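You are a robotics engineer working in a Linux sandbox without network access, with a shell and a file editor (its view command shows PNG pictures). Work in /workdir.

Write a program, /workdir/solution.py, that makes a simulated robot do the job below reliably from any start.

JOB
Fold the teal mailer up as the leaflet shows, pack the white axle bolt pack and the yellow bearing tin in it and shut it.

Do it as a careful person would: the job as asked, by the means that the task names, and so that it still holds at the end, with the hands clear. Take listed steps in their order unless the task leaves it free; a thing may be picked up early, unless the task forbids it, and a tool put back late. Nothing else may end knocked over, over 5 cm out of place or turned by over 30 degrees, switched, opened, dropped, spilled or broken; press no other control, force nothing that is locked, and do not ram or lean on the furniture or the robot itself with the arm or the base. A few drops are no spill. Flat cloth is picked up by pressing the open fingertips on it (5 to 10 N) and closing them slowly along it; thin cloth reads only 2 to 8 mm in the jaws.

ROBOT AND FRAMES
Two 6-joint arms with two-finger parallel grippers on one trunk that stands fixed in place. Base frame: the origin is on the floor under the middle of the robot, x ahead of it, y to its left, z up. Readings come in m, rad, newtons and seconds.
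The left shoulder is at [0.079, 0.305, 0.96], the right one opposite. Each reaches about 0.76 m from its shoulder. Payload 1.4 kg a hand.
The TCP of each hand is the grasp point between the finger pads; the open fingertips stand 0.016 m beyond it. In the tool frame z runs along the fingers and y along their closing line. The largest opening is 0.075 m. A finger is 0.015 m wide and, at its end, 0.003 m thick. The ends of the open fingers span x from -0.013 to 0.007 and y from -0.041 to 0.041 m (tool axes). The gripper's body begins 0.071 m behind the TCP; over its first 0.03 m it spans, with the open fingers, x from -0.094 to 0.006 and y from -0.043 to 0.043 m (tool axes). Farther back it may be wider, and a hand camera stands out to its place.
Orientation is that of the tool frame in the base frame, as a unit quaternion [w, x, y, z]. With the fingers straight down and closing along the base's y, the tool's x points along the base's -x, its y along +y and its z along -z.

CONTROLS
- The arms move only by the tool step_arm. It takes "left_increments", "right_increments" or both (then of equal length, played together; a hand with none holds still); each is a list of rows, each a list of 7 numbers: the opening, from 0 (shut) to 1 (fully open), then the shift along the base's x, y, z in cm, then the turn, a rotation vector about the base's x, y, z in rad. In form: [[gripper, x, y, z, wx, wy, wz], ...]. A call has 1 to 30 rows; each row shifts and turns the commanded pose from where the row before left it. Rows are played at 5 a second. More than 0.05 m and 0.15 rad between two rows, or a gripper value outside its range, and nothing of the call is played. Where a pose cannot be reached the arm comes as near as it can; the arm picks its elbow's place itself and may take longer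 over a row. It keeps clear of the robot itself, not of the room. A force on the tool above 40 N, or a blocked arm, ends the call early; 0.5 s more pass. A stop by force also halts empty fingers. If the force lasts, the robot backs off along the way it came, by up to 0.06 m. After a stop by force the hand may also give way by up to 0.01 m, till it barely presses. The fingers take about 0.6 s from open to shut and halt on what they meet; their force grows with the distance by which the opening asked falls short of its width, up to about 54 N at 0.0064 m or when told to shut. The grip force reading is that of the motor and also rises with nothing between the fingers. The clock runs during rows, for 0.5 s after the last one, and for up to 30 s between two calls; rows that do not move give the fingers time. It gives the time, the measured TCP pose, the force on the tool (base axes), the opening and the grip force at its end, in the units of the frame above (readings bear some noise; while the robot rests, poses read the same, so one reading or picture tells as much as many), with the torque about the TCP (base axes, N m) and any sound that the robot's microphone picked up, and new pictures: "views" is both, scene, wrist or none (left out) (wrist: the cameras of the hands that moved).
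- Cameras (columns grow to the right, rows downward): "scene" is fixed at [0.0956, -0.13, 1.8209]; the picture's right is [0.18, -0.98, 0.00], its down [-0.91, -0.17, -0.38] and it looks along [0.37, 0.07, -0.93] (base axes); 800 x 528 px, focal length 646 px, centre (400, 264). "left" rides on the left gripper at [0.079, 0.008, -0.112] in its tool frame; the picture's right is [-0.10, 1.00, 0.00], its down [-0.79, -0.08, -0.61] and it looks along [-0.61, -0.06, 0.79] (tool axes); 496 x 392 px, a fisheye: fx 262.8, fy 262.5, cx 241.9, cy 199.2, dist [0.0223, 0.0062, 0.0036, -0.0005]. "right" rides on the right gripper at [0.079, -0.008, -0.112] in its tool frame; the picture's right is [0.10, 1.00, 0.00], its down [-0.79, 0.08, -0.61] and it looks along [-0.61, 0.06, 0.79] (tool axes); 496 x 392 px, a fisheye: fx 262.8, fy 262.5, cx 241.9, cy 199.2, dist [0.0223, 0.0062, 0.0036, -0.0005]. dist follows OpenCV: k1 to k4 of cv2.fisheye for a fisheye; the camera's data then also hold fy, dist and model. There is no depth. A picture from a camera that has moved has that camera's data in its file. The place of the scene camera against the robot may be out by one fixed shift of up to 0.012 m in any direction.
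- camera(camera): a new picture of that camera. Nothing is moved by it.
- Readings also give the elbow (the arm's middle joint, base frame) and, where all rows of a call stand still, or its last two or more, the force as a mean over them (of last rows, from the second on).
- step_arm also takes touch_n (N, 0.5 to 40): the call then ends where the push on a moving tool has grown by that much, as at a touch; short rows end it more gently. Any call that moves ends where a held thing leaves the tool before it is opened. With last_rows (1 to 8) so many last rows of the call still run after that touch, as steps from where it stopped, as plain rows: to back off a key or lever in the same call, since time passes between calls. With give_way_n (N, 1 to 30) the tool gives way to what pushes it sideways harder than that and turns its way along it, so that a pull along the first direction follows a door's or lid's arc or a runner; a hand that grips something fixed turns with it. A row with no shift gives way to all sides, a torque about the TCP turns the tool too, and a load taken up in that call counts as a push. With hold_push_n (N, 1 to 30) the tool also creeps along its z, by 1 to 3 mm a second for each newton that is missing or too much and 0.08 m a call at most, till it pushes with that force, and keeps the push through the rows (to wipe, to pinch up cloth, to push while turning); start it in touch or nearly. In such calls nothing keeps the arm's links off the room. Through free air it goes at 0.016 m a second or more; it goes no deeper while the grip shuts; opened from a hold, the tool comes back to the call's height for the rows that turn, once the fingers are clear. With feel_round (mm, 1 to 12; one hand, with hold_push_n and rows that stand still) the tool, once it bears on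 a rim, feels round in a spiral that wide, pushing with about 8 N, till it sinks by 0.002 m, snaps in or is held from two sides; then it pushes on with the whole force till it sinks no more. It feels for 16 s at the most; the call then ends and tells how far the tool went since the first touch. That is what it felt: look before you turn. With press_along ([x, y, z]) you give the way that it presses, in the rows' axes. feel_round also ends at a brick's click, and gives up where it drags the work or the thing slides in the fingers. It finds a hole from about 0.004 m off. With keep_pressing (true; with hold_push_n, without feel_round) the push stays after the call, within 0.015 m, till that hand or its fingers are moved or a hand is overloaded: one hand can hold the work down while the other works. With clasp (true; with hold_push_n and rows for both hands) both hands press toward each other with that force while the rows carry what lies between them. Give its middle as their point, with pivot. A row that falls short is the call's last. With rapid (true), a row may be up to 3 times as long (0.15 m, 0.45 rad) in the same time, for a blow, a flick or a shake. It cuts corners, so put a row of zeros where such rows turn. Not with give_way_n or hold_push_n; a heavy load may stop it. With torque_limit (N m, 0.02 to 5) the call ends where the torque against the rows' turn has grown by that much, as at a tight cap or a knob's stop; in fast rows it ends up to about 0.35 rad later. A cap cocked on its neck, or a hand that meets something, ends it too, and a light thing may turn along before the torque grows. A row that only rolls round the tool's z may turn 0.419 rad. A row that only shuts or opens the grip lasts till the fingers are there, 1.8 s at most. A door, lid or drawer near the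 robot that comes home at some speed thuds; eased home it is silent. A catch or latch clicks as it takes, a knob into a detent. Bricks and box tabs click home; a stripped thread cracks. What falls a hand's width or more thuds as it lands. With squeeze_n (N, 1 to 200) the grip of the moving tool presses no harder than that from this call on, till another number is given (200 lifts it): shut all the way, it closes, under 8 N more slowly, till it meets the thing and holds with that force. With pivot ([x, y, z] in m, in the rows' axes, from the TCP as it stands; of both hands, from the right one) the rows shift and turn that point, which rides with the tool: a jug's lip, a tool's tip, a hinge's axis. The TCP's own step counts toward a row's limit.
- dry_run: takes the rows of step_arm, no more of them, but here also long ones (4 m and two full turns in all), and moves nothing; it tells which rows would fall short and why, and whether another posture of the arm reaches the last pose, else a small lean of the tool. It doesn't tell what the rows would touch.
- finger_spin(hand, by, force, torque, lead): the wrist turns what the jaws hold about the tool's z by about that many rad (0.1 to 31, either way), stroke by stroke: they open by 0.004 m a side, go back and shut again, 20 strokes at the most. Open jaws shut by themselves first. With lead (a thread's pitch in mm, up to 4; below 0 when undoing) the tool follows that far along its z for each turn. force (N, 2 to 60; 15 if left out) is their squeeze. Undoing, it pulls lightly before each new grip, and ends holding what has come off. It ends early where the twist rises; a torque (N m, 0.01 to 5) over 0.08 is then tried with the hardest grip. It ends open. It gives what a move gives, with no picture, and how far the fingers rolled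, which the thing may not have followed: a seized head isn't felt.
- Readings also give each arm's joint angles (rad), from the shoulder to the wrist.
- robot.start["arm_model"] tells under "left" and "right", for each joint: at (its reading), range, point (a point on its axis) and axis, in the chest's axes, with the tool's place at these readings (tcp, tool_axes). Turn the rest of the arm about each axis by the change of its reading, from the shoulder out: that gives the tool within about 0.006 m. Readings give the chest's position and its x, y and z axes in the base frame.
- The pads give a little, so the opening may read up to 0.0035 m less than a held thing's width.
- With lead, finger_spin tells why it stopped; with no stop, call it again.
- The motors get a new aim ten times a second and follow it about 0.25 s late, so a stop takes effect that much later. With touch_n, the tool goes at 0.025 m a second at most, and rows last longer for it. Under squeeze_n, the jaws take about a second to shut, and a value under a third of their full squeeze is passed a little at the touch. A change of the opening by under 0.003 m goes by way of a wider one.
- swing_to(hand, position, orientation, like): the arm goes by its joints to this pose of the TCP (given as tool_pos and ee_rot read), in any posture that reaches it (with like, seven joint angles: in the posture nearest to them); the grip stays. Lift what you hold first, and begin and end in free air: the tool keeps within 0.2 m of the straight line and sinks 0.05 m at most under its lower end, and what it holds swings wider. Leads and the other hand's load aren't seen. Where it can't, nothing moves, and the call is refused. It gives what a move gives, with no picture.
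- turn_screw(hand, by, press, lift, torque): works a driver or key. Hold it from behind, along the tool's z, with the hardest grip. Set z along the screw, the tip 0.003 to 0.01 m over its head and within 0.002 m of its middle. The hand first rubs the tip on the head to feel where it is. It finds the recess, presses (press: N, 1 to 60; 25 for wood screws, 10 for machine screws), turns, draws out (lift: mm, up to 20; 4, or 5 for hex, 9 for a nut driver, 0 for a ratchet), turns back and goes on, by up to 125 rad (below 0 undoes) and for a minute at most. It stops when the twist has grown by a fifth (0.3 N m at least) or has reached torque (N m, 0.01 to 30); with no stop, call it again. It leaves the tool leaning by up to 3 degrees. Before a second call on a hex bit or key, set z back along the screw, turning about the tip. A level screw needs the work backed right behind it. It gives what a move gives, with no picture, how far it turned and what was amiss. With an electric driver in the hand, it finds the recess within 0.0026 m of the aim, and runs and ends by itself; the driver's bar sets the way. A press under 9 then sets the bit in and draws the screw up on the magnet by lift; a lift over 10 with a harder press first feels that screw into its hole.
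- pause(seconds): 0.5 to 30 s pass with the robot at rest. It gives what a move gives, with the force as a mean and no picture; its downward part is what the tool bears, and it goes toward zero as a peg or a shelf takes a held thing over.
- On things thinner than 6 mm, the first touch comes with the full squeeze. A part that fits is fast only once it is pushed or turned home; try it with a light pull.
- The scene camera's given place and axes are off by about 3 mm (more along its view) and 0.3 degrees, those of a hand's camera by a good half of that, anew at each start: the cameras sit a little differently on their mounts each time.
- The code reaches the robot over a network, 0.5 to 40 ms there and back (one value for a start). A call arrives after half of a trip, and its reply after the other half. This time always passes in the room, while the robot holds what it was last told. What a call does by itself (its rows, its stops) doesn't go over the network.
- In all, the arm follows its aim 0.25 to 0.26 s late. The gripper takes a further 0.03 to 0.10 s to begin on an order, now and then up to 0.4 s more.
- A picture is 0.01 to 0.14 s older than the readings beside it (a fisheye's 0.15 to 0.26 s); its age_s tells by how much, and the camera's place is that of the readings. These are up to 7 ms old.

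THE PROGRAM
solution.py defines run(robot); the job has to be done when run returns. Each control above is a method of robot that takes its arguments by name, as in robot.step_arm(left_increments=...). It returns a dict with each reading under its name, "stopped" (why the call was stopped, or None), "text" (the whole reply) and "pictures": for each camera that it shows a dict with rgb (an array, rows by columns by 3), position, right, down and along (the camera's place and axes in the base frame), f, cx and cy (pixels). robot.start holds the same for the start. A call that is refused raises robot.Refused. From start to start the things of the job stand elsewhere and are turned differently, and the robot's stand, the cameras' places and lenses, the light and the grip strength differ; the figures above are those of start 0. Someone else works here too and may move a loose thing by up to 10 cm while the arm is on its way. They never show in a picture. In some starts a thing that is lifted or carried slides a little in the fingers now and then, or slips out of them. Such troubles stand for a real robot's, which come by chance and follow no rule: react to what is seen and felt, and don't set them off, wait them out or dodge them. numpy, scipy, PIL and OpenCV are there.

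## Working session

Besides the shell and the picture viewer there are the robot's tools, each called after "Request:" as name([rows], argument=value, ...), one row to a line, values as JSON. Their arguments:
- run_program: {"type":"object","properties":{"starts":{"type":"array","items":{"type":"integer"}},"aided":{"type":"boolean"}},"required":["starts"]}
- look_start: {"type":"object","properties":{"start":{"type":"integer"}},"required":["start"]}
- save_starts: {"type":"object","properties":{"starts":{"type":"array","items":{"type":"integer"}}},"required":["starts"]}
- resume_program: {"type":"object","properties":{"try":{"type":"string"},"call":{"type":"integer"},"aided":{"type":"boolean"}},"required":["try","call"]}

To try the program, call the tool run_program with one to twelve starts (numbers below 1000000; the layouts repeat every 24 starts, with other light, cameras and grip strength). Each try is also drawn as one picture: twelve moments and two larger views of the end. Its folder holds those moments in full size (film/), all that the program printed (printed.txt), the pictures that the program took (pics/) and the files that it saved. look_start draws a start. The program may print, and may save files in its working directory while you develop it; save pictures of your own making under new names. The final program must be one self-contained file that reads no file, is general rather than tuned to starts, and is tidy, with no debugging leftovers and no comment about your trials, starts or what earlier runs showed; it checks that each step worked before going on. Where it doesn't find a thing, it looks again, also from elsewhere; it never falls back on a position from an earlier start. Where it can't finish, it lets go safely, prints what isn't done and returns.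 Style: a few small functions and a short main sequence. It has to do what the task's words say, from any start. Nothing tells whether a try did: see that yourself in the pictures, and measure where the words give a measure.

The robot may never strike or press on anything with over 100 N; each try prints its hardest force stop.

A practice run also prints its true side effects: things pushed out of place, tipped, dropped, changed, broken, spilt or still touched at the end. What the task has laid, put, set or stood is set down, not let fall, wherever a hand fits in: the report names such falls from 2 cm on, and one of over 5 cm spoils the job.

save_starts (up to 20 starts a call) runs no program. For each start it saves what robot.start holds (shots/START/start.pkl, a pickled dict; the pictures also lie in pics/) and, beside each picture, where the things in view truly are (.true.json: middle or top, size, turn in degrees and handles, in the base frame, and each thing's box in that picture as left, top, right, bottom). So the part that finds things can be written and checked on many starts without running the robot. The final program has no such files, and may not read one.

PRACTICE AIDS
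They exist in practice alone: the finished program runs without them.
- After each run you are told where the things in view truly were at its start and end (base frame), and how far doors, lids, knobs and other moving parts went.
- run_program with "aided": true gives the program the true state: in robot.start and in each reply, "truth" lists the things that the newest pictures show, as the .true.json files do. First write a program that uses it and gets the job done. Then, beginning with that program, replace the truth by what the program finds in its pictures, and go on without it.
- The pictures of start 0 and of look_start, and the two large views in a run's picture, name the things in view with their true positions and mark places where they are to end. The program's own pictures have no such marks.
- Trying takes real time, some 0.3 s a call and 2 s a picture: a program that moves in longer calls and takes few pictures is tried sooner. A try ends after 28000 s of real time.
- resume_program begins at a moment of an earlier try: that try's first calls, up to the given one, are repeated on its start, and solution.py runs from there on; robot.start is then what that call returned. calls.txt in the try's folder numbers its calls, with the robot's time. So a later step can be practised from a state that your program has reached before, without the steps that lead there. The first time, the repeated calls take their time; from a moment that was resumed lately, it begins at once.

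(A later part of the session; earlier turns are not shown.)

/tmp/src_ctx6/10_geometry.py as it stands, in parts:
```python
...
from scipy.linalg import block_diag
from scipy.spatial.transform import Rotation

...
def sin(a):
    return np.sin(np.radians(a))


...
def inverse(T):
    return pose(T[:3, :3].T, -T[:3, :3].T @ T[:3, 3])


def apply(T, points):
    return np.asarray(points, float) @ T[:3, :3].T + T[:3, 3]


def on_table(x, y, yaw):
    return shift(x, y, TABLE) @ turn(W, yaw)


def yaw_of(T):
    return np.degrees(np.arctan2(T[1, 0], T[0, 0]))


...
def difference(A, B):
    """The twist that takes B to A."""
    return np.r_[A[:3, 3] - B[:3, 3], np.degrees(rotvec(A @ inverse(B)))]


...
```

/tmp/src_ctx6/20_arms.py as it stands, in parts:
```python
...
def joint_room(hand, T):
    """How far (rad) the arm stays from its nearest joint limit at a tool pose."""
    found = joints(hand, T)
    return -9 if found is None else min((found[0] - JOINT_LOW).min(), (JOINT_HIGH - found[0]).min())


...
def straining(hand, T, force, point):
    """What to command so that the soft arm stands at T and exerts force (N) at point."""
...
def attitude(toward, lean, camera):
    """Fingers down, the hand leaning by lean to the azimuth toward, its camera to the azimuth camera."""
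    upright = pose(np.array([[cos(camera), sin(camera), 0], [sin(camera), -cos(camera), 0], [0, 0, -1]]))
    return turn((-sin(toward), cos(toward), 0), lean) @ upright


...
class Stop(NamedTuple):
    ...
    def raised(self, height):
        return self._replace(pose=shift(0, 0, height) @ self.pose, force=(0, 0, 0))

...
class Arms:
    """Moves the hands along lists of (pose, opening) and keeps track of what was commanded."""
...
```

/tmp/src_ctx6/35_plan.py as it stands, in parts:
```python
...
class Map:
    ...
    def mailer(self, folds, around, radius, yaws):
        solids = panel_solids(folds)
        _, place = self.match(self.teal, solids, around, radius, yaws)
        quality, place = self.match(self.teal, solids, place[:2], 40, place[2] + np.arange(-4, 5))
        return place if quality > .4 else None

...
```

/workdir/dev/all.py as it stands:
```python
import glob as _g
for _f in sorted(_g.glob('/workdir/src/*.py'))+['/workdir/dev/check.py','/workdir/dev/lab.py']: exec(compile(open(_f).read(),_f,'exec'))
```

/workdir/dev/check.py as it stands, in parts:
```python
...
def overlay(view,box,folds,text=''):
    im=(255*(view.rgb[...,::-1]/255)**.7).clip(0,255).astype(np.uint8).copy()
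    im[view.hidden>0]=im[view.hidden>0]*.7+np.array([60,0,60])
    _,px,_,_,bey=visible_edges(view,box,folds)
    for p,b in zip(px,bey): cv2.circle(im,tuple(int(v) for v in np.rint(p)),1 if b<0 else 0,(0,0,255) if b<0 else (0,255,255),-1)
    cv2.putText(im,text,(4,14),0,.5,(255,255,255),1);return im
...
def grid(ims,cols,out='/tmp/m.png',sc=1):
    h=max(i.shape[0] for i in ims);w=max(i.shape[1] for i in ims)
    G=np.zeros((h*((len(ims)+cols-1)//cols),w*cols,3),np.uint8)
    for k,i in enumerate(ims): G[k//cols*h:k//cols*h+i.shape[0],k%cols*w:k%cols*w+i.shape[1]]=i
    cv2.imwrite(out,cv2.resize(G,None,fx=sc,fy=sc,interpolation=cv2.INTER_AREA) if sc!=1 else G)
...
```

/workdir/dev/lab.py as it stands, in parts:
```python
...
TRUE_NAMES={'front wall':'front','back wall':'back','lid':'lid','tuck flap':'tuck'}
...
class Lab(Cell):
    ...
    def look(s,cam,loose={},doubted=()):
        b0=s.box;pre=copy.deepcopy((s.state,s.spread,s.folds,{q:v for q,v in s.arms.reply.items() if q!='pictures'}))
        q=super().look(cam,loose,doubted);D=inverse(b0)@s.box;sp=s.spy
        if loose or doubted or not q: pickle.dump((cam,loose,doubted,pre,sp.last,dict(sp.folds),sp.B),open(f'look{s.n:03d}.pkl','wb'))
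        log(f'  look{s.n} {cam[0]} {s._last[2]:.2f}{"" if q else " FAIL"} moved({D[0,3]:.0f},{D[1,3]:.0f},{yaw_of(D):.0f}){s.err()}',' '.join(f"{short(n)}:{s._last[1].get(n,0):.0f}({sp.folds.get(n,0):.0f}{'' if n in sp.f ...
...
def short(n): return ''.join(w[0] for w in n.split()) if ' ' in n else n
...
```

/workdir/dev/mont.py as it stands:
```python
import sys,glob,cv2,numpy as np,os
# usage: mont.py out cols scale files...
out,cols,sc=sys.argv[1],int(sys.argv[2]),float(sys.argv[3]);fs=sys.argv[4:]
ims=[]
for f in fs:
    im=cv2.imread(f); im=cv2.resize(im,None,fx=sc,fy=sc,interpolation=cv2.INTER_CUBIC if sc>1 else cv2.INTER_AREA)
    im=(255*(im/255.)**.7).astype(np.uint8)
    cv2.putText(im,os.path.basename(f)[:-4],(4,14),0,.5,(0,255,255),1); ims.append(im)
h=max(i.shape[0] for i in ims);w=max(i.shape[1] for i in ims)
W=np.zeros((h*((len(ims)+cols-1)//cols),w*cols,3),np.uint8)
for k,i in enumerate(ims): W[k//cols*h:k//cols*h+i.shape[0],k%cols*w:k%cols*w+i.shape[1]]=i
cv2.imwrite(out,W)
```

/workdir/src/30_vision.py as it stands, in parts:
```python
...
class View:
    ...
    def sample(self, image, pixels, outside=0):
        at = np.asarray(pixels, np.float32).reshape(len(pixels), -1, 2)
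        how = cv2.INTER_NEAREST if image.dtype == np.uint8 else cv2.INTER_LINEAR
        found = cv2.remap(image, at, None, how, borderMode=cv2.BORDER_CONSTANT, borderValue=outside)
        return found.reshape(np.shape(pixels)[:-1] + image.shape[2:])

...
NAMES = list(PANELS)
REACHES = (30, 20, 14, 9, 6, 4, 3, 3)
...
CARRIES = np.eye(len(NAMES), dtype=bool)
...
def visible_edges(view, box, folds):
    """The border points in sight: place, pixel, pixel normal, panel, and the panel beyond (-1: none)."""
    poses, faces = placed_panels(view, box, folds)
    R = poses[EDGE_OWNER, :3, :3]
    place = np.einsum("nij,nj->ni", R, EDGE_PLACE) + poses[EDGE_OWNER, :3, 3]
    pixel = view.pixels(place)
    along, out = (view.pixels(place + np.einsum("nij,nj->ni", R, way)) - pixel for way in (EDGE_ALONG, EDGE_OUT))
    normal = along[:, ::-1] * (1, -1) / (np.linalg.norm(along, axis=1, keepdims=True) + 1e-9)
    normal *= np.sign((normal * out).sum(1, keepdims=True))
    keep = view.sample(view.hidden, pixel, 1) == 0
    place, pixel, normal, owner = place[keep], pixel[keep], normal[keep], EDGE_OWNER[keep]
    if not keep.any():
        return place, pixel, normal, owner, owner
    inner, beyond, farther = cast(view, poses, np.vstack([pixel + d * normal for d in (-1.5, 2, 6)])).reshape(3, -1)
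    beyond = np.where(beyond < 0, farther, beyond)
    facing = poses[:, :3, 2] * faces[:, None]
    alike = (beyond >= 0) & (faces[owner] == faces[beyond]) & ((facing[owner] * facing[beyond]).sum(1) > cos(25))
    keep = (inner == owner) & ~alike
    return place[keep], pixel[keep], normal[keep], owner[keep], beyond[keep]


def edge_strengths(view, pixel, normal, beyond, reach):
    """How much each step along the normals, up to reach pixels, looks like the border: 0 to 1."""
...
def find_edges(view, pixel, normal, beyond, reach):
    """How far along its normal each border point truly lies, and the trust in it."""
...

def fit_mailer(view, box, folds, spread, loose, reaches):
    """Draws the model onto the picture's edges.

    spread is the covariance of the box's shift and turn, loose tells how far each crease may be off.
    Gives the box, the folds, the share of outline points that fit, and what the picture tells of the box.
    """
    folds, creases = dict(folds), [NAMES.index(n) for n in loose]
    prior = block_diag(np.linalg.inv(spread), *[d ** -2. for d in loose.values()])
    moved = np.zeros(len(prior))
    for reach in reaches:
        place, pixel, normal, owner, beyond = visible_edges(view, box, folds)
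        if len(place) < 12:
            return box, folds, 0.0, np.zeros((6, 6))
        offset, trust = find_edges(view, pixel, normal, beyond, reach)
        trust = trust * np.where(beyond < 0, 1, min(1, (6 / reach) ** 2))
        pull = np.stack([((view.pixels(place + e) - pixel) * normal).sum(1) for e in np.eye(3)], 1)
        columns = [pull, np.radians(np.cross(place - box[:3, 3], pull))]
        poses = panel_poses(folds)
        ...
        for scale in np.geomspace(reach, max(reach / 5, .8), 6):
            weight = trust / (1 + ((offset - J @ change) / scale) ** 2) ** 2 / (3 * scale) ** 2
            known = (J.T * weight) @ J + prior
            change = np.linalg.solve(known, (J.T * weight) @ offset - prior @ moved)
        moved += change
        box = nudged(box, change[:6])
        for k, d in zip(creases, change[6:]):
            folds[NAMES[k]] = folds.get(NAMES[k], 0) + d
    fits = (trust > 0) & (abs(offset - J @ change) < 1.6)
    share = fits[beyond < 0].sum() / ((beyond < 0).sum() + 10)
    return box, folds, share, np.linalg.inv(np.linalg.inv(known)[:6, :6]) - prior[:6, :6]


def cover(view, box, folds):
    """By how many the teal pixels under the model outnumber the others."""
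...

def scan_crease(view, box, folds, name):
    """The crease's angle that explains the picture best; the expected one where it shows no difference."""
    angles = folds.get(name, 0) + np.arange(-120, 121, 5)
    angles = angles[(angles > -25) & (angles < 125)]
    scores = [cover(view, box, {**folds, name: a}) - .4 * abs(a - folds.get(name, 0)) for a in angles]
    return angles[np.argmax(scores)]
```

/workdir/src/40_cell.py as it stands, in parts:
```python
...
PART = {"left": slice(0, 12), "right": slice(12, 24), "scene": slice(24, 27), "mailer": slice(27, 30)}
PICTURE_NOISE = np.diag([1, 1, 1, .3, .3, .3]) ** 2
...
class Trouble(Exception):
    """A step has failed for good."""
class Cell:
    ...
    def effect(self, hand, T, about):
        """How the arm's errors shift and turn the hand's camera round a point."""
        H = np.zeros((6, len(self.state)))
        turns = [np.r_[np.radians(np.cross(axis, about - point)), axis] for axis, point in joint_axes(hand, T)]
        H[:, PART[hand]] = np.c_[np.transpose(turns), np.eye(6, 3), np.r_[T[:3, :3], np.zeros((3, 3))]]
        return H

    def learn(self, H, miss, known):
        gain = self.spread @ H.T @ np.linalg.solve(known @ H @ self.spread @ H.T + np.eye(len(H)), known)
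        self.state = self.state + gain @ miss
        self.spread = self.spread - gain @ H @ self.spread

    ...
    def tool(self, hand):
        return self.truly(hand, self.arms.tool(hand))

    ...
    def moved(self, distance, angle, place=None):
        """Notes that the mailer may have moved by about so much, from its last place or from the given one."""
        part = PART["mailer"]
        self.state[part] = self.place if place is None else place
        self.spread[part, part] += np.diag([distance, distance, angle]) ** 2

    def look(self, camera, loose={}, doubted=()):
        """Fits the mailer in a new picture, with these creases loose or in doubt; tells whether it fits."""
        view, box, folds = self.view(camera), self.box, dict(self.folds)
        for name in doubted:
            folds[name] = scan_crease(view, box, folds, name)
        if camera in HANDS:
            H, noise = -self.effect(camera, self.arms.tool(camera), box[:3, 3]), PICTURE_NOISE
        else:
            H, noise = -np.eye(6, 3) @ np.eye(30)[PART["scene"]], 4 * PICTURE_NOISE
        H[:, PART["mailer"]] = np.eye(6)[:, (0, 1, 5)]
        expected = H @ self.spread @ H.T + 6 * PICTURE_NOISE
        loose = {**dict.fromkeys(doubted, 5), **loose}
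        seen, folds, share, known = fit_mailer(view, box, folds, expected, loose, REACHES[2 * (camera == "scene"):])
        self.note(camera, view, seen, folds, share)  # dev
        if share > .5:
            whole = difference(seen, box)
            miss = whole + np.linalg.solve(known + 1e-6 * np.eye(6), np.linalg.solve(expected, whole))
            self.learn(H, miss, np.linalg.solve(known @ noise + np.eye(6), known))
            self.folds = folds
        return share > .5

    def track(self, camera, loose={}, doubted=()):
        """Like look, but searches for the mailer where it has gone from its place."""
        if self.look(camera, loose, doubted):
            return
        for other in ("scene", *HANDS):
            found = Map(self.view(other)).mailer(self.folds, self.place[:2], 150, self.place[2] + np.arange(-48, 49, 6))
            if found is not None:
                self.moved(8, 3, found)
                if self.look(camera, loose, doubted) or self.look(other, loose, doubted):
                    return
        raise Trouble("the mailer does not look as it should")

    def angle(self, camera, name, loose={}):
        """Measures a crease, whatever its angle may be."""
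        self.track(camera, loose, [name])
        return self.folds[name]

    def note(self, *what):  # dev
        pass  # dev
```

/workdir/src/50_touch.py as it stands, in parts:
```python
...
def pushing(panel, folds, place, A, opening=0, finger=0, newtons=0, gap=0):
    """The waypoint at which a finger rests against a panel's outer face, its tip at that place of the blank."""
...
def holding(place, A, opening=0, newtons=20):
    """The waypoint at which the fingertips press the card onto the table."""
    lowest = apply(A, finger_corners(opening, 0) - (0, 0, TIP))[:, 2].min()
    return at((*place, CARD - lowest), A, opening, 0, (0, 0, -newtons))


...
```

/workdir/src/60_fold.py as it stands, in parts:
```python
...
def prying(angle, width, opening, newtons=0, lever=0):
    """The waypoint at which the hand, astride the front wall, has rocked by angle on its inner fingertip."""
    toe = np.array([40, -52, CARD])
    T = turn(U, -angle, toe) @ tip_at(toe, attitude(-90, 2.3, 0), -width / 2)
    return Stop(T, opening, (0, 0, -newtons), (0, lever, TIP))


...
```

```bash
cd /workdir; sed -n '/fold_front/,$p' runs/048_start0/log.txt | grep -v "^ *File\|^    \|Traceback" | cut -c1-170; echo; sed -n '/fold_front/,$p' runs/048_start13/log.txt | head -14| cut -c1-170
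```

```text
== fold_front from call 77 place [413. -14. -92.]
  look80 r 0.78 moved(0,-0,0) box(2,1,-0) front:9(0)
#82 t106 pressed: r[35,-54,3] w74 F[-1,2,-24]
#83 t112 shut: r[37,-56,3] w68 F[1,1,-24]
#85 t116 rocked: r[37,-59,4] w46 F[1,-2,-21] box(1,-2,-0) front=9
  look88 r 0.89 moved(-1,-3,0) box(3,1,-0) front:12(9)
#90 t123 pressed: r[37,-53,2] w75 F[0,2,-25]
#91 t130 shut: r[37,-57,2] w66 F[1,1,-25]
#93 t134 rocked: r[37,-62,4] w55 F[2,-1,-22] box(3,2,-0) front=32
  look96 r 0.87 moved(-0,0,-0) box(3,2,-0) front:13(11)
#98 t141 pressed: r[37,-54,1] w75 F[2,-1,-24]
#99 t148 shut: r[38,-56,2] w66 F[1,2,-25]
#101 t152 rocked: r[38,-62,3] w55 F[1,0,-21] box(3,2,-0) front=37
  look104 r 0.87 moved(0,-0,-0) box(4,2,-0) front:16(12)
#111 t185 held: l[-51,10,3] w0 F[1,-1,-18] r[36,-46,10] w40 F[1,6,-3] box(7,12,5) front=83
  look116 r 0.33 FAIL moved(0,0,-0) box(7,12,5) front:67(47)
  look118 r 0.91 moved(1,1,-0) box(1,-1,0) front:47(47)
#125 t228 held: l[-54,5,3] w0 F[2,0,-20] r[16,-26,33] w40 F[1,8,-9] box(2,0,0) front=142
  look130 r 0.86 moved(0,-0,0) box(1,-1,0) front:86(84)
== fold_back from call 130 place [423. -19. -87.]
  look133 l 0.89 moved(0,-1,0) box(1,-0,-0) front:86(84)
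  look139 l 0.89 moved(3,2,-0) box(5,1,0) front:85(84)
#141 t255 under: l[-57,-67,60] w2 F[0,0,1] r[79,190,24] w0 F[-2,4,-3]
#144 t258 free: l[-48,-66,100] w36 F[0,1,3] r[78,190,25] w0 F[-2,1,0] box(-7,-0,2,t11,z14) front=84 back=1 lid=0 rw=2
#149 t272 raised: l[-22,22,3] w0 F[1,4,-19] r[80,77,129] w0 F[0,-3,0] box(-8,3,3) back=85 lid=7 rw=15
  look153 l 0.67 moved(-5,2,3) box(-2,1,0) back:42(41) front:85(84) lid:0(1)
#159 t307 held: l[-201,-7,4] w74 F[1,0,-19] r[74,-4,43] w0 F[-1,-4,-7] box(-3,-0,-1) back=148 lid=9 rw=10 lw~1 rbe=-29 front~84
  look164 r 0.56 moved(-5,-2,-0) box(3,2,-0) front:85(83) back:89(148?) rfe:0(-1) rbe:-15(-14)
  look165 s 0.54 moved(0,0,-0) box(3,1,-0) back:89(148?) lid:1(9?)
== build_side right from call 165 place [ 402.   31. -105.]
  look168 l 0.71 moved(0,0,-0) box(2,1,-0) front:83(83)
  look174 l 0.68 moved(-3,-0,0) box(4,3,-0) front:84(84)
  look175 r 0.82 moved(1,2,-0) box(3,2,-0) front:86(84) back:89(87) rfe:1(-1) rbe:-16(-14?)
#179 t346 held: r[57,-44,26] w0 F[1,-2,1] box(2,5,2) front=84 rfe=167
  look182 r 0.63 moved(0,2,1) box(2,3,1) rfe:90(100) front:85(84)
#186 t371 held: r[56,47,32] w0 F[0,1,-1] box(3,4,0) back=71 rbe=151
  look189 r 0.36 FAIL moved(0,0,0) box(3,4,0) rbe:41(90) back:89(72)
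  look191 r 0.10 FAIL moved(0,0,-0) box(16,-58,28) rbe:90(90) back:89(72)
  look192 s 0.09 FAIL moved(0,0,-0) box(16,-58,28) rbe:90(90) back:91(72)
  look194 r 0.01 FAIL moved(0,0,0) box(-135,-86,-10) rbe:90(90) back:89(72)
  look195 l 0.09 FAIL moved(0,0,0) box(-135,-86,-10) rbe:75(90) back:91(72)
  look197 r 0.13 FAIL moved(0,0,0) box(-8,-101,-24) rbe:90(90) back:89(72)
  look198 r 0.14 FAIL moved(0,0,0) box(-8,-101,-24) rbe:90(90) back:89(72)
r/src/50_touch.py", line 67, in until
<run_path>.Trouble: the mailer does not look as it should


== fold_front from call 74 place [462.  16. -92.]
  look77 r 0.81 moved(0,-0,0) box(0,-2,-0) front:9(0)
#79 t104 pressed: r[41,-51,4] w75 F[-3,4,-24]
#80 t106 shut: r[41,-53,4] w70 F[0,1,-25]
LIMIT right [388. -16. 768.] -9
LIMIT right [388. -16. 768.] -9
LIMIT right [388. -16. 768.] -9
LIMIT right [388. -16. 768.] -9
LIMIT right [388. -16. 768.] -9
LIMIT right [388. -16. 768.] -9
  | 81 right hand out of reach, approached as far as the arm can: row 19 (row 19: joint 4 at its end (1 is at the shoulder); short by 0.0
#83 t114 rocked: r[35,-81,11] w0 F[1,-1,0] box(-0,-7,-1) front=0
LIMIT right [380. -21. 696.] -9
LIMIT right [380. -21. 696.] -9
```

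```bash
cd /workdir; for s in 0 4 13 17; do d=runs/048_start$s; echo $s $(ls -l --time-style=full-iso $d/fit*.jpg | awk '{print $7}' | cut -c1-8 | sort | sed -n '1p;$p') $(ls $d/fit*.jpg | wc -l) $(ls $d/pics | grep -c png) $(stat -c %y $d/film.png | cut -c12-19); done; ls -l --time-style=full-iso runs/048_start0/fit*.jpg | awk '{print $7, $9}' | sed 's/\.[0-9]* runs.*fit/ /' | tr '\n' ' '; head -5 runs/048_start0/calls.txt; nproc; uptime
```

```text
0 20:16:36 20:30:40 43 69 00:00:00
4 20:16:39 20:27:25 35 60 00:00:00
13 20:16:38 20:24:14 30 57 00:00:00
17 20:16:39 20:29:21 39 64 00:00:00
20:16:36 006.jpg 20:16:39 007.jpg 20:16:45 010.jpg 20:16:48 011.jpg 20:16:55 014.jpg 20:16:58 015.jpg 20:17:01 016.jpg 20:17:56 038.jpg 20:18:22 044.jpg 20:18:30 046.jpg 20:18:50 052.jpg 20:19:08 058.jpg 20:19:23 064.jpg 20:19:29 067.jpg 20:19:31 068.jpg 20:19:38 071.jpg 20:19:40 072.jpg 20:19:48 075.jpg 20:19:50 076.jpg 20:19:55 077.jpg 20:20:01 080.jpg 20:20:39 088.jpg 20:21:17 096.jpg 20:21:51 104.jpg 20:23:13 116.jpg 20:23:21 118.jpg 20:24:37 130.jpg 20:24:42 133.jpg 20:24:57 139.jpg 20:26:12 153.jpg 20:27:31 164.jpg 20:27:33 165.jpg 20:27:39 168.jpg 20:27:58 174.jpg 20:28:01 175.jpg 20:29:02 182.jpg 20:30:02 189.jpg 20:30:11 191.jpg 20:30:14 192.jpg 20:30:24 194.jpg 20:30:27 195.jpg 20:30:37 197.jpg 20:30:40 198.jpg 1 1.2 s step_arm
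2 2.4 s pause
3 2.4 s camera
4 8.7 s step_arm
5 9.9 s pause
2
 20:43:58 up  4:54,  0 users,  load average: 0.25, 0.08, 0.13
```

```bash
cd /workdir; for d in runs/046_start0 runs/047_start0 runs/047_start3; do echo $d $(ls -l --time-style=full-iso $d/fit*.jpg | awk '{print $7}' | cut -c1-8 | sort | sed -n '1p;$p'); stat -c '%n %z %w' $d $d/film.png; done; for s in 0 4 13 17; do stat -c '%n %z %w' runs/048_start$s/film.png; done; for s in 4 17; do sed -n '/fold_front/,$p' runs/048_start$s/log.txt | grep -v "^ *File\|^    \|Traceback\|pressed\|shut:" | cut -c1-150 | head -42 | grep -v "FAIL moved(0,0,-*0) box(-*[0-9][0-9]" | sed 's/ w[0-9]* F/ F/g' | head -32; done
```

```text
runs/046_start0 20:06:59 20:07:25
runs/046_start0 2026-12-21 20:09:34.750486987 +0000 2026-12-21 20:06:33.010480724 +0000
runs/046_start0/film.png 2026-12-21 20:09:34.486486978 +0000 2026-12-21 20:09:34.486486978 +0000
runs/047_start0 20:10:45 20:14:02
runs/047_start0 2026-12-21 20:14:26.550497044 +0000 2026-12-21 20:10:20.414488561 +0000
runs/047_start0/film.png 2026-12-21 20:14:26.494497042 +0000 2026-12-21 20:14:26.482497041 +0000
runs/047_start3 20:10:34 20:14:56
runs/047_start3 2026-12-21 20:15:22.034498956 +0000 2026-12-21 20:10:09.642488190 +0000
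runs/047_start3/film.png 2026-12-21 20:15:21.818498949 +0000 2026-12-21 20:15:21.810498948 +0000
runs/048_start0/film.png 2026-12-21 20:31:24.914532141 +0000 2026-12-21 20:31:24.914532141 +0000
runs/048_start4/film.png 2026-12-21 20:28:13.282525537 +0000 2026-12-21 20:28:13.282525537 +0000
runs/048_start13/film.png 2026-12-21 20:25:10.266519229 +0000 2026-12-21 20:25:10.266519229 +0000
runs/048_start17/film.png 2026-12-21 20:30:01.830529278 +0000 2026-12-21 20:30:01.830529278 +0000
== fold_front from call 64 place [410.  -9. 273.]
  look67 r 0.76 moved(0,-0,-0) box(-2,-1,-0) front:8(0)
#72 t94 rocked: r[39,-52,6] F[-1,3,-22] box(-2,-2,-0) front=31
  look75 r 0.86 moved(-1,-2,0) box(-2,-1,-0) front:12(10)
  | 78 stopped in row 3 (right hand): the force on the tool passed its limit at 40 N (the readings are from after the stop); the commande
#80 t107 rocked: r[38,-61,6] F[-1,2,-23] box(-2,2,-0) front=35
  look83 r 0.71 moved(-0,-0,-0) box(-2,2,0) front:31(11)
#90 t140 held: l[-54,5,2] F[2,1,-20] r[19,-22,31] F[-1,7,-10] box(-1,5,1) front=143
  look95 r 0.73 moved(2,3,1) box(-2,2,0) front:87(85)
== fold_back from call 95 place [411. -10. 274.]
  look98 l 0.84 moved(0,-0,0) box(-2,2,-0) front:87(85)
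  look104 l 0.84 moved(1,1,1) box(-1,0,-1) front:85(85)
#106 t166 under: l[-58,-65,61] F[0,-4,2] r[79,189,23] F[-2,5,-2]
#109 t170 free: l[-47,-65,99] F[0,0,2] r[78,189,24] F[-1,1,-2] box(-12,-1,1,t11,z14) front=85 back=1 lid=0 rw=2
#114 t184 raised: l[-22,25,3] F[1,5,-20] r[79,77,126] F[-1,-2,1] box(-12,2,2) back=86 lid=7 rw=15
  look118 l 0.60 moved(-4,3,3) box(-8,-1,-0) back:42(41) front:85(85) lid:1(1)
#124 t218 held: l[-200,-7,4] F[1,1,-20] r[72,0,41] F[-2,-4,-7] box(-8,-1,-0) back=149 lid=9 rw=10 lw~1 rbe=-32 front~85
  look129 r 0.70 moved(-5,-1,-0) box(-3,-0,-0) front:86(85?) back:89(149?) rfe:1(-6) rbe:-15(-15)
  look130 s 0.74 moved(-0,1,-0) box(-3,-2,-0) back:90(149?) lid:1(9?)
== build_side right from call 130 place [ 405.   32. -104.]
  look133 l 0.64 moved(-0,0,-0) box(-3,-2,-0) front:83(83)
  look139 l 0.62 moved(-3,1,0) box(0,3,-0) front:83(84)
  look140 r 0.65 moved(2,1,0) box(-2,2,-0) front:83(84) back:89(87) rfe:-1(-6) rbe:-17(-15?)
#144 t258 held: r[56,-49,24] F[-1,-1,0] box(-3,4,1) front=84 rfe=171
  look147 r 0.59 moved(0,1,0) box(-2,2,0) rfe:90(102) front:85(84)
#151 t282 held: r[55,44,33] F[-1,1,-1] box(-2,2,0) back=71 rbe=146
  look154 r 0.35 FAIL moved(0,0,0) box(-2,2,0) rbe:40(87) back:89(73)
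  look156 r 0.03 FAIL moved(0,0,-0) box(-4,-56,23) rbe:90(87) back:88(73)
  look157 s 0.16 FAIL moved(0,0,-0) box(-4,-56,23) rbe:90(87) back:89(73)
  look162 r 0.37 FAIL moved(0,0,0) box(-3,-18,-5) rbe:90(87) back:89(73)
  look163 r 0.36 FAIL moved(0,0,0) box(-3,-18,-5) rbe:90(87) back:89(73)
r/src/50_touch.py", line 67, in until
== fold_front from call 79 place [418.  -9. -87.]
  look82 r 0.85 moved(-0,-0,-0) box(-1,1,0) front:0(0)
#87 t116 rocked: r[42,-53,5] F[0,2,-23] box(-1,-1,0) front=30
  look90 r 0.86 moved(-0,-1,-0) box(-1,0,0) front:13(10)
#97 t149 held: l[-50,10,1] F[2,1,-17] r[36,-46,10] F[0,6,-3] box(3,13,6) front=83
  look102 r 0.21 FAIL moved(0,0,-0) box(3,13,6) front:71(47)
  look104 r 0.93 moved(2,-0,0) box(-1,0,-0) front:48(47)
#111 t194 held: l[-54,5,1] F[2,1,-19] r[20,-18,35] F[1,5,-8] box(-2,2,1) front=144
  look116 r 0.82 moved(-0,1,0) box(-1,1,0) front:87(86)
== fold_back from call 116 place [431. -12. -80.]
  look119 l 0.80 moved(-0,-0,0) box(-0,1,0) front:87(86)
  look125 l 0.83 moved(2,3,1) box(2,1,-1) front:87(86)
#127 t219 under: l[-55,-63,63] F[-1,0,1] r[83,191,27] F[-2,2,-2]
#130 t223 free: l[-46,-63,101] F[0,0,2] r[82,191,26] F[-2,1,-2] box(-9,2,2,t10,z14) front=85 back=1 lid=0 rw=2
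#135 t237 raised: l[-18,24,3] F[1,3,-17] r[83,77,129] F[0,-4,1] box(-10,5,2) back=85 lid=7 rw=15
  look139 l 0.61 moved(-5,6,3) box(-5,-0,-0) back:42(41) front:86(85) lid:1(1)
#145 t271 held: l[-198,-8,3] F[0,1,-17] r[79,-5,42] F[-3,-3,-8] box(-5,-1,-0) back~41 lid~14 rw=10 lw=1 rbe=-34 front~85
  look150 r 0.61 moved(-4,-3,-0) box(-1,2,-0) front:86(84) back:89(41?) rfe:1(-9) rbe:-16(-16)
  look151 s 0.83 moved(-0,0,-0) box(-1,2,-0) back:89(41?) lid:1(14?)
== build_side right from call 151 place [ 405.   30. -104.]
  look154 l 0.64 moved(-0,1,-0) box(-0,1,-0) front:84(84)
  look160 l 0.52 moved(-2,2,-0) box(3,4,0) front:84(85)
  look161 r 0.67 moved(3,2,0) box(1,3,-0) front:84(85) back:89(87) rfe:-3(-9) rbe:-18(-16?)
#165 t311 held: r[60,-48,26] F[0,-1,1] box(1,4,1) front=85 rfe=167
  look168 r 0.64 moved(1,1,0) box(-0,3,1) rfe:91(100) front:86(85)
#172 t336 held: r[58,44,34] F[-1,2,-1] box(-0,4,1) back=72 rbe=147
  look175 r 0.36 FAIL moved(0,0,-0) box(-0,4,1) rbe:40(88) back:90(73)
r/src/50_touch.py", line 67, in until
<run_path>.Trouble: the mailer does not look as it should
```

```bash
cd /workdir; d=runs/048_start0; python3 dev/mont.py /tmp/m.png 3 1 $d/fit080.jpg $d/fit153.jpg $d/fit164.jpg $d/fit174.jpg $d/fit182.jpg $d/fit189.jpg
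```

```text
(no output)
```

View /tmp/m.png

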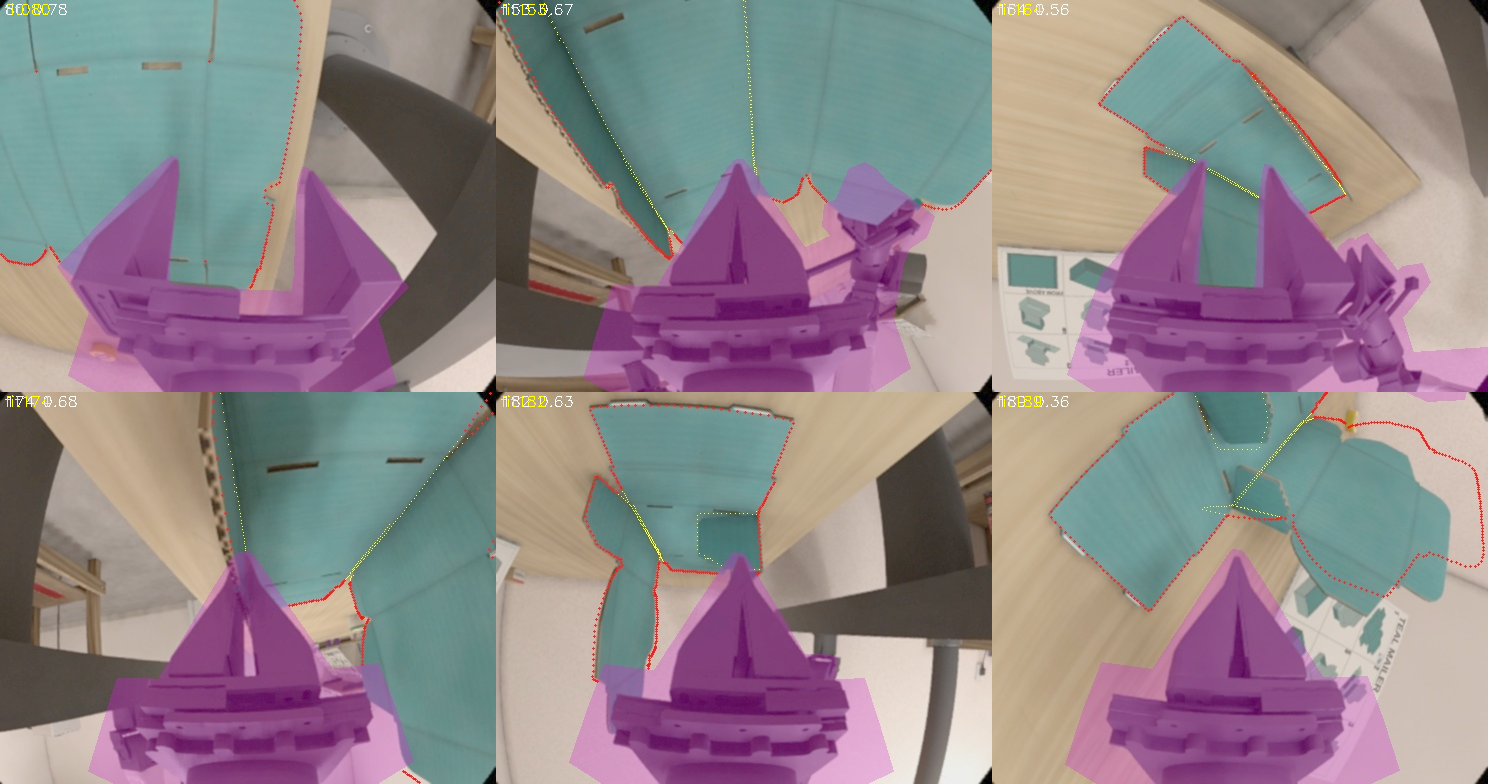

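```bash
cd /workdir; cat > /tmp/r.py <<'E'
exec(open('/workdir/dev/all.py').read())
for x in (406,420,436,460):
  for y,yaw in ((0,-90),(40,-90),(0,-100),(30,-105)):
    B=on_table(x,y,yaw);o=[]
    for st in (prying(0,73,JAW).raised(40),prying(26,69,0,22,-36),prying(30,69,0,22,-36),at((22,-132,9),attitude(-80,38,0),40,1),pushing("front", {"front": 146}, (22, -108), attitude(-25, 28, 0), 40, 1, 12)):
        q=st.moved(B);o.append(round(joint_room('right',straining('right',q.pose,q.force,apply(q.pose,q.point))),2))
    q=holding((-52, 5), attitude(180, 35, -110), 0, 16).moved(B);o.append(round(joint_room('left',straining('left',q.pose,q.force,apply(q.pose,q.point))),2))
    print(x,y,yaw,*o)
E
python3 /tmp/r.py
cat > dev/relook.py <<'E'
# replays saved looks offline (dev only)
exec(open('/workdir/dev/all.py').read())
class _R:
    def __init__(s,reply,pic): s.start=reply;s.pic=pic
    def camera(s,camera): return s.pic
class Replay(Cell):
    def note(s,cam,view,seen,folds,share): s.last=(view,seen,folds,share)
def relook(f,loose=None,doubted=None,folds={}):
    cam,lo,do,(state,spread,fo,reply),pic,tf,B=pickle.load(open(f,'rb'))
    c=Replay(Arms(_R(reply,pic)));c.state,c.spread,c.folds=state,spread,{**fo,**folds};c.cam=cam
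    lo=lo if loose is None else loose;do=do if doubted is None else doubted
    t=pic.get('truth') or [];t=t['things'] if isinstance(t,dict) else t
    fresh={TRUE_NAMES.get(q['name'][12:]) for q in t};c.tf=tf
    c.ok=c.look(cam,lo,do);D=inverse(c.box)@B if B is not None else np.eye(4);c.err=(D[0,3],D[1,3],yaw_of(D));fo=c.last[2]
    c.text=f"{f[-22:-4]} {cam[0]} {c.last[3]:.2f} box({D[0,3]:.0f},{D[1,3]:.0f},{yaw_of(D):.0f}) "+' '.join(f"{short(n)}:{fo.get(n,0):.0f}({tf.get(n,0):.0f}{'' if n in fresh else '?'})" for n in {**dict.fromkeys(do),**lo})
    return c
E
cat > /tmp/r2.py <<'E'
exec(open('/workdir/dev/relook.py').read())
for f in ('0/look189','4/look154','17/look175'):
    for k in (dict(doubted=['back','right back ear']),dict(folds={'back':73},loose={'back':6,'lid':3,'right wing':5,'right front ear':6}),dict(doubted=['back','right back ear'],loose={'lid':3,'right wing':5,'right front ear':6,'left wing':4,'tuck':3})):
        t=_time.time();print(relook(f'/workdir/runs/048_start{f}.pkl',**k).text,round(_time.time()-t,1))
E
python3 /tmp/r2.py
```

```text
406 0 -90 0.79 0.44 0.35 0.8 1.1 1.11
406 40 -90 0.71 0.32 0.2 0.97 1.23 1.09
406 0 -100 0.75 0.49 0.41 0.92 1.07 0.97
406 30 -105 0.65 0.44 0.36 0.89 1.17 0.86
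420 0 -90 0.77 0.38 0.28 0.82 1.16 1.09
420 40 -90 0.68 0.24 0.08 0.98 1.23 1.08
420 0 -100 0.72 0.43 0.35 0.93 1.13 0.92
420 30 -105 0.63 0.37 0.28 0.9 1.22 0.8
436 0 -90 0.74 0.31 0.19 0.84 1.14 1.04
436 40 -90 0.65 0.12 -9 1.0 1.21 1.05
436 0 -100 0.7 0.36 0.26 0.94 1.2 0.85
436 30 -105 0.59 0.28 0.15 0.9 1.29 0.73
460 0 -90 0.7 0.17 -9 0.88 1.11 0.95
460 40 -90 0.6 -9 -9 1.02 1.18 0.96
460 0 -100 0.65 0.22 0.03 0.96 1.3 0.73
460 30 -105 0.54 -9 -9 0.92 1.26 0.6
048_start0/look189 r 0.87 box(2,3,0) back:72(72) rbe:52(90) 0.7
048_start0/look189 r 0.89 box(2,4,0) rbe:52(90) back:71(72) lid:2(1?) rw:-0(10) rfe:90(100) 0.4
048_start0/look189 r 0.87 box(2,4,0) back:71(72) rbe:52(90) lid:1(1?) rw:-0(10) rfe:90(100) lw:-1(1?) tuck:1(-0?) 0.8
048_start4/look154 r 0.87 box(-2,1,0) back:73(73) rbe:52(87) 1.0
048_start4/look154 r 0.87 box(-2,2,0) rbe:52(87) back:72(73) lid:2(1?) rw:0(9) rfe:90(102) 0.7
048_start4/look154 r 0.87 box(-2,2,0) back:72(73) rbe:52(87) lid:2(1?) rw:0(9) rfe:90(102) lw:-0(1?) tuck:1(-0?) 1.0
48_start17/look175 r 0.87 box(-1,3,1) back:73(73) rbe:50(88) 0.8
48_start17/look175 r 0.87 box(-1,3,1) rbe:51(88) back:72(73) lid:2(1?) rw:1(10) rfe:90(100) 0.4
48_start17/look175 r 0.87 box(-1,3,1) back:72(73) rbe:51(88) lid:1(1?) rw:1(10) rfe:91(100) lw:1(1?) tuck:1(0?) 0.7
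```

```bash
cd /workdir; cat > /tmp/r2.py <<'E'
exec(open('/workdir/dev/relook.py').read())
c=relook('/workdir/runs/048_start0/look189.pkl',doubted=['back','right back ear']);v,seen,fo,_=c.last
ims=[overlay(v,seen,{**fo,'right back ear':a,'right front ear':100,'right wing':10},str(a))[0:220,130:400] for a in (52,90)]
grid(ims,2,sc=2.2)
print([(a,cover(v,seen,{**fo,'right back ear':a})) for a in range(-20,121,20)])
E
python3 /tmp/r2.py
```

```text
[(-20, np.int64(50756)), (0, np.int64(50730)), (20, np.int64(51265)), (40, np.int64(52369)), (60, np.int64(53189)), (80, np.int64(53189)), (100, np.int64(53189)), (120, np.int64(53189))]
```

View /tmp/m.png

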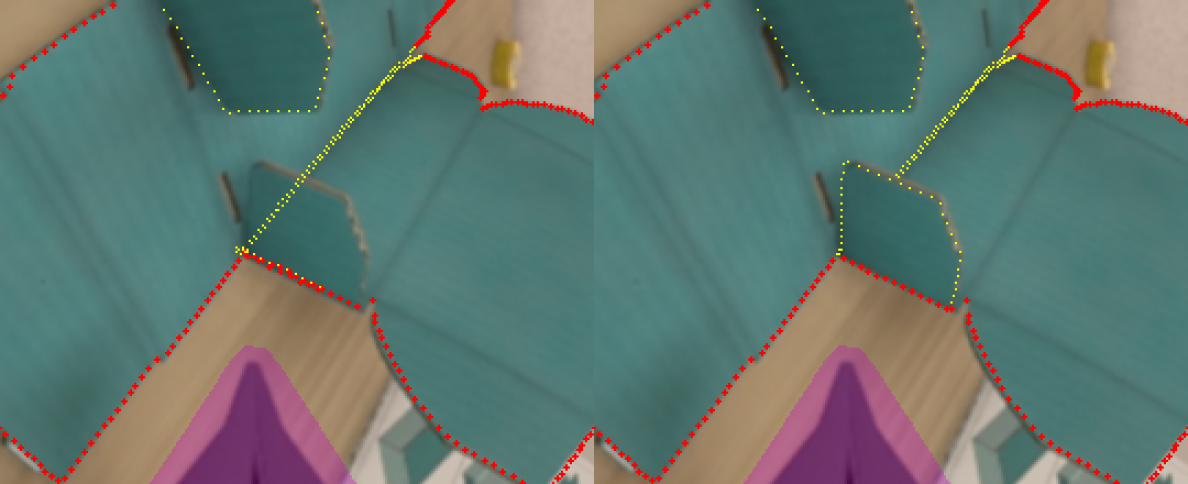

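```bash
cd /workdir; python3 - <<'E'
p='src/30_vision.py';s=open(p).read()
a=s.index("def scan_crease")
s=s[:a]+'''def support(view, box, folds, name):
    """How well the picture shows the borders of a panel and of those that it carries."""
    _, pixel, normal, owner, beyond = visible_edges(view, box, folds)
    own = CARRIES[NAMES.index(name), owner]
    if not own.any():
        return 0
    return (edge_strengths(view, pixel[own], normal[own], beyond[own], 3).max(1).clip(0, 1) - .45).sum()


def scan_crease(view, box, folds, name, expected, sharp):
    """The crease's angle that explains the picture best; the expected one where it shows no difference."""
    def score(angle):
        trial = {**folds, name: angle}
        return cover(view, box, trial) / 30 + (sharp and support(view, box, trial, name)) - abs(angle - expected) / 30

    angles = expected + np.arange(-120, 121, 3 if sharp else 6)
    return max(angles[(angles > -25) & (angles < 125)], key=score)
'''
s=s.replace("""    fits = (trust > 0) & (abs(offset - J @ change) < 1.6)""","""    fits = (trust > 0) & (abs(offset - J @ change) < np.maximum(1.6, 1.5 * np.linalg.norm(pull, axis=1)))""")
open(p,'w').write(s)
p='src/40_cell.py';s=open(p).read()
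a=s.index("    def look(");b=s.index("    def angle(")
s=s[:a]+'''    def look(self, camera, loose={}, doubted=()):
        """Fits the mailer in a new picture, with these creases loose or in doubt; tells whether it fits."""
        view, box, folds = self.view(camera), self.box, dict(self.folds)
        if camera in HANDS:
            H, noise = -self.effect(camera, self.arms.tool(camera), box[:3, 3]), PICTURE_NOISE
        else:
            H, noise = -np.eye(6, 3) @ np.eye(30)[PART["scene"]], 4 * PICTURE_NOISE
        H[:, PART["mailer"]] = np.eye(6)[:, (0, 1, 5)]
        expected = H @ self.spread @ H.T + 6 * PICTURE_NOISE
        loose, seen = {**dict.fromkeys(self.folds, 1.5), **dict.fromkeys(doubted, 4), **loose}, box
        for sharp in (False, True)[:1 + bool(doubted)]:
            for name in doubted:
                folds[name] = scan_crease(view, seen, folds, name, self.folds.get(name, 0), sharp)
            reaches = REACHES[4 if sharp else 2 * (camera == "scene"):]
            seen, folds, share, known = fit_mailer(view, box, seen, folds, expected, loose, reaches)
        self.note(camera, view, seen, folds, share)  # dev
        if share > .5:
            whole = difference(seen, box)
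            miss = whole + np.linalg.solve(known + 1e-6 * np.eye(6), np.linalg.solve(expected, whole))
            self.learn(H, miss, np.linalg.solve(known @ noise + np.eye(6), known))
            self.folds = folds
        return share > .5

    def track(self, camera, loose={}, doubted=()):
        """Like look, but searches for the mailer where it has gone from its place or changed its shape."""
        if self.look(camera, loose, doubted):
            return
        known = self.state, self.spread
        standing = [name for name in ("back", "lid", "front") if name in self.folds and name not in doubted]
        for other in ("scene", *HANDS):
            found = Map(self.view(other)).mailer(self.folds, self.place[:2], 150, self.place[2] + np.arange(-48, 49, 6))
            for place, doubts in ((found, doubted), (None, [*standing, *doubted])):
                self.state, self.spread = known[0].copy(), known[1].copy()
                self.moved(8, 3, place)
                if self.look(camera, loose, doubts) or other != camera and self.look(other, loose, doubts):
                    return
        raise Trouble("the mailer does not look as it should")

'''+s[b:]
open(p,'w').write(s)
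p='src/30_vision.py';s=open(p).read()
s=s.replace('''def fit_mailer(view, box, folds, spread, loose, reaches):
    """Draws the model onto the picture's edges.

    spread is the covariance of the box's shift and turn, loose tells how far each crease may be off.''','''def fit_mailer(view, believed, box, folds, spread, loose, reaches):
    """Draws the model, from the pose box, onto the picture's edges.

    spread is the covariance of its shift and turn from the believed pose, loose tells how far each crease may be off.''')
s=s.replace("    moved = np.zeros(len(prior))\n","    moved = np.r_[difference(box, believed), np.zeros(len(loose))]\n")
open(p,'w').write(s)
E
cat > /tmp/r2.py <<'E'
exec(open('/workdir/dev/relook.py').read())
for f in ('0/look189','4/look154','17/look175'):
        t=_time.time();print(relook(f'/workdir/runs/048_start{f}.pkl',folds={'back':73,'right wing':10},loose={'back':6}).text,round(_time.time()-t,1))
for s,ns in ((0,(80,88,96,104,118,130,133,139,153,164,165,174,175,182)),(4,(67,75,83,95,147)),(17,(82,90,160,168))):
    for n in ns:
        t=_time.time();print(relook(f'/workdir/runs/048_start{s}/look{n:03d}.pkl').text[4:],round(_time.time()-t,1))
E
python3 /tmp/r2.py
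```

```text
048_start0/look189 r 0.91 box(2,4,0) rbe:92(90) back:72(72) 1.4
048_start4/look154 r 0.87 box(-2,2,0) rbe:88(87) back:72(73) 1.3
48_start17/look175 r 0.91 box(-0,3,1) rbe:88(88) back:73(73) 1.3
start0/look080 r 0.88 box(2,1,-0) front:5(0) 1.2
start0/look088 r 0.86 box(3,1,-0) front:12(9) 1.1
start0/look096 r 0.87 box(4,2,-0) front:11(11) 1.1
start0/look104 r 0.87 box(4,2,-0) front:13(12) 1.1
start0/look118 r 0.93 box(1,-1,0) front:47(47) 1.4
start0/look130 r 0.85 box(1,-1,0) front:86(84) 1.8
start0/look133 l 0.91 box(1,-0,-0) front:86(84) 0.2
start0/look139 l 0.90 box(5,1,0) front:85(84) 0.2
start0/look153 l 0.69 box(-2,1,0) back:42(41) front:85(84) lid:0(1) 1.2
start0/look164 r 0.56 box(3,2,-0) front:85(83) back:90(148?) rfe:0(-1) rbe:-15(-14) 0.3
start0/look165 s 0.54 box(3,1,-0) back:89(148?) lid:1(9?) 2.4
start0/look174 l 0.72 box(4,4,0) front:84(84) 0.2
start0/look175 r 0.82 box(3,2,-0) front:86(84) back:89(87) rfe:1(-1) rbe:-16(-14?) 0.2
start0/look182 r 0.76 box(2,3,2) rfe:105(100) front:85(84) 2.2
start4/look067 r 0.77 box(-2,-1,-0) front:8(0) 1.7
start4/look075 r 0.88 box(-2,-1,-0) front:13(10) 1.1
start4/look083 r 0.68 box(-2,2,-0) front:1(11) 1.1
start4/look095 r 0.73 box(-2,2,0) front:87(85) 2.0
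start4/look147 r 0.66 box(-2,2,0) rfe:96(102) front:86(84) 1.4
tart17/look082 r 0.86 box(-1,1,0) front:0(0) 1.1
tart17/look090 r 0.88 box(-0,0,0) front:10(10) 1.1
tart17/look160 l 0.59 box(4,4,0) front:84(85) 0.2
tart17/look168 r 0.83 box(0,3,1) rfe:96(100) front:86(85) 1.5
```

```bash
cd /workdir; cat > /tmp/r2.py <<'E'
exec(open('/workdir/dev/relook.py').read())
ims=[]
for f in ('0/look164','0/look165','17/look160'):
    c=relook(f'/workdir/runs/048_start{f}.pkl');v,seen,fo,sh=c.last
    pl,px,n,ow,be=visible_edges(v,seen,fo);off,tr=find_edges(v,px,n,be,3)
    im=(255*(v.rgb[...,::-1]/255)**.7).clip(0,255).astype(np.uint8).copy();im[v.hidden>0]//=2
    for p,o,t,b in zip(px,off,tr,be):
        if b<0: cv2.circle(im,tuple(int(q) for q in np.rint(p)),1,(0,0,255) if t==0 else (0,255,255) if abs(o)>1.6 else (255,0,0),-1)
    if c.cam=='scene':
        x,y=px.mean(0).astype(int);im=cv2.resize(im[max(0,y-130):y+130,max(0,x-165):x+165],None,fx=1.5,fy=1.5)
    ims.append(im)
grid(ims,3)
E
python3 /tmp/r2.py
```

```text
(no output)
```

View /tmp/m.png

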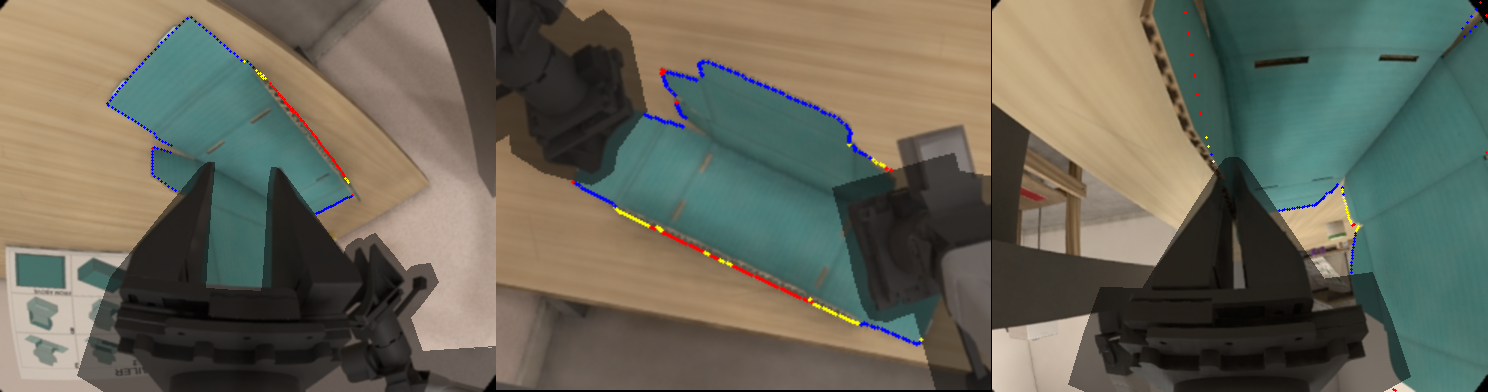

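```bash
cd /workdir; python3 - <<'E'
p='src/30_vision.py';s=open(p).read()
s=s.replace("""    keep = view.sample(view.hidden, pixel, 1) == 0
    place, pixel""","""    sight = place - view.camera[:3, 3]
    edge_on = abs((sight * R[:, :, 2]).sum(1)) < sin(12) * np.linalg.norm(sight, axis=1)
    keep = view.sample(view.hidden, pixel, 1) == 0
    if edge_on.any():
        keep &= KDTree(pixel[edge_on]).query(pixel)[0] > 5
    place, pixel""")
open(p,'w').write(s)
p='src/10_geometry.py';s=open(p).read()
s=s.replace("from scipy.spatial.transform","from scipy.spatial import KDTree\nfrom scipy.spatial.transform")
open(p,'w').write(s)
E
cat > /tmp/r2.py <<'E'
exec(open('/workdir/dev/relook.py').read())
for f in ('0/look189','4/look154','17/look175'):
        t=_time.time();print(relook(f'/workdir/runs/048_start{f}.pkl',folds={'back':73,'right wing':10},loose={'back':6}).text[4:],round(_time.time()-t,1))
for s,ns in ((0,(118,130,153,164,165,174,175,182)),(4,(95,118,139,147)),(17,(154,160,168))):
    for n in ns:
        t=_time.time();print(relook(f'/workdir/runs/048_start{s}/look{n:03d}.pkl').text[4:],round(_time.time()-t,1))
E
python3 /tmp/r2.py
```

```text
start0/look189 r 0.91 box(2,4,0) rbe:92(90) back:72(72) 1.5
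start4/look154 r 0.87 box(-2,2,0) rbe:88(87) back:72(73) 1.5
tart17/look175 r 0.91 box(-0,3,1) rbe:88(88) back:72(73) 1.5
start0/look118 r 0.94 box(1,-1,0) front:47(47) 1.4
start0/look130 r 0.82 box(1,-1,0) front:108(84) 1.4
start0/look153 l 0.75 box(-3,1,0) back:42(41) front:85(84) lid:1(1) 1.3
start0/look164 r 0.89 box(3,2,-0) front:85(83) back:89(148?) rfe:0(-1) rbe:-15(-14) 0.2
start0/look165 s 0.84 box(3,1,-0) back:89(148?) lid:1(9?) 1.3
start0/look174 l 0.42 box(1,3,0) front:83(84) 0.2
start0/look175 r 0.82 box(3,2,-0) front:86(84) back:89(87) rfe:1(-1) rbe:-16(-14?) 0.2
start0/look182 r 0.83 box(2,3,1) rfe:99(100) front:85(84) 1.3
start4/look095 r 0.68 box(-2,2,0) front:109(85) 1.4
start4/look118 l 0.64 box(-8,-1,-0) back:42(41) front:85(85) lid:2(1) 1.4
start4/look139 l 0.52 box(-2,4,-1) front:83(84) 0.2
start4/look147 r 0.85 box(-2,2,0) rfe:93(102) front:86(84) 1.3
tart17/look154 l 0.70 box(-1,1,-0) front:86(84) 0.2
tart17/look160 l 0.68 box(2,5,0) front:84(85) 0.2
tart17/look168 r 0.83 box(-0,3,1) rfe:99(100) front:86(85) 1.3
```

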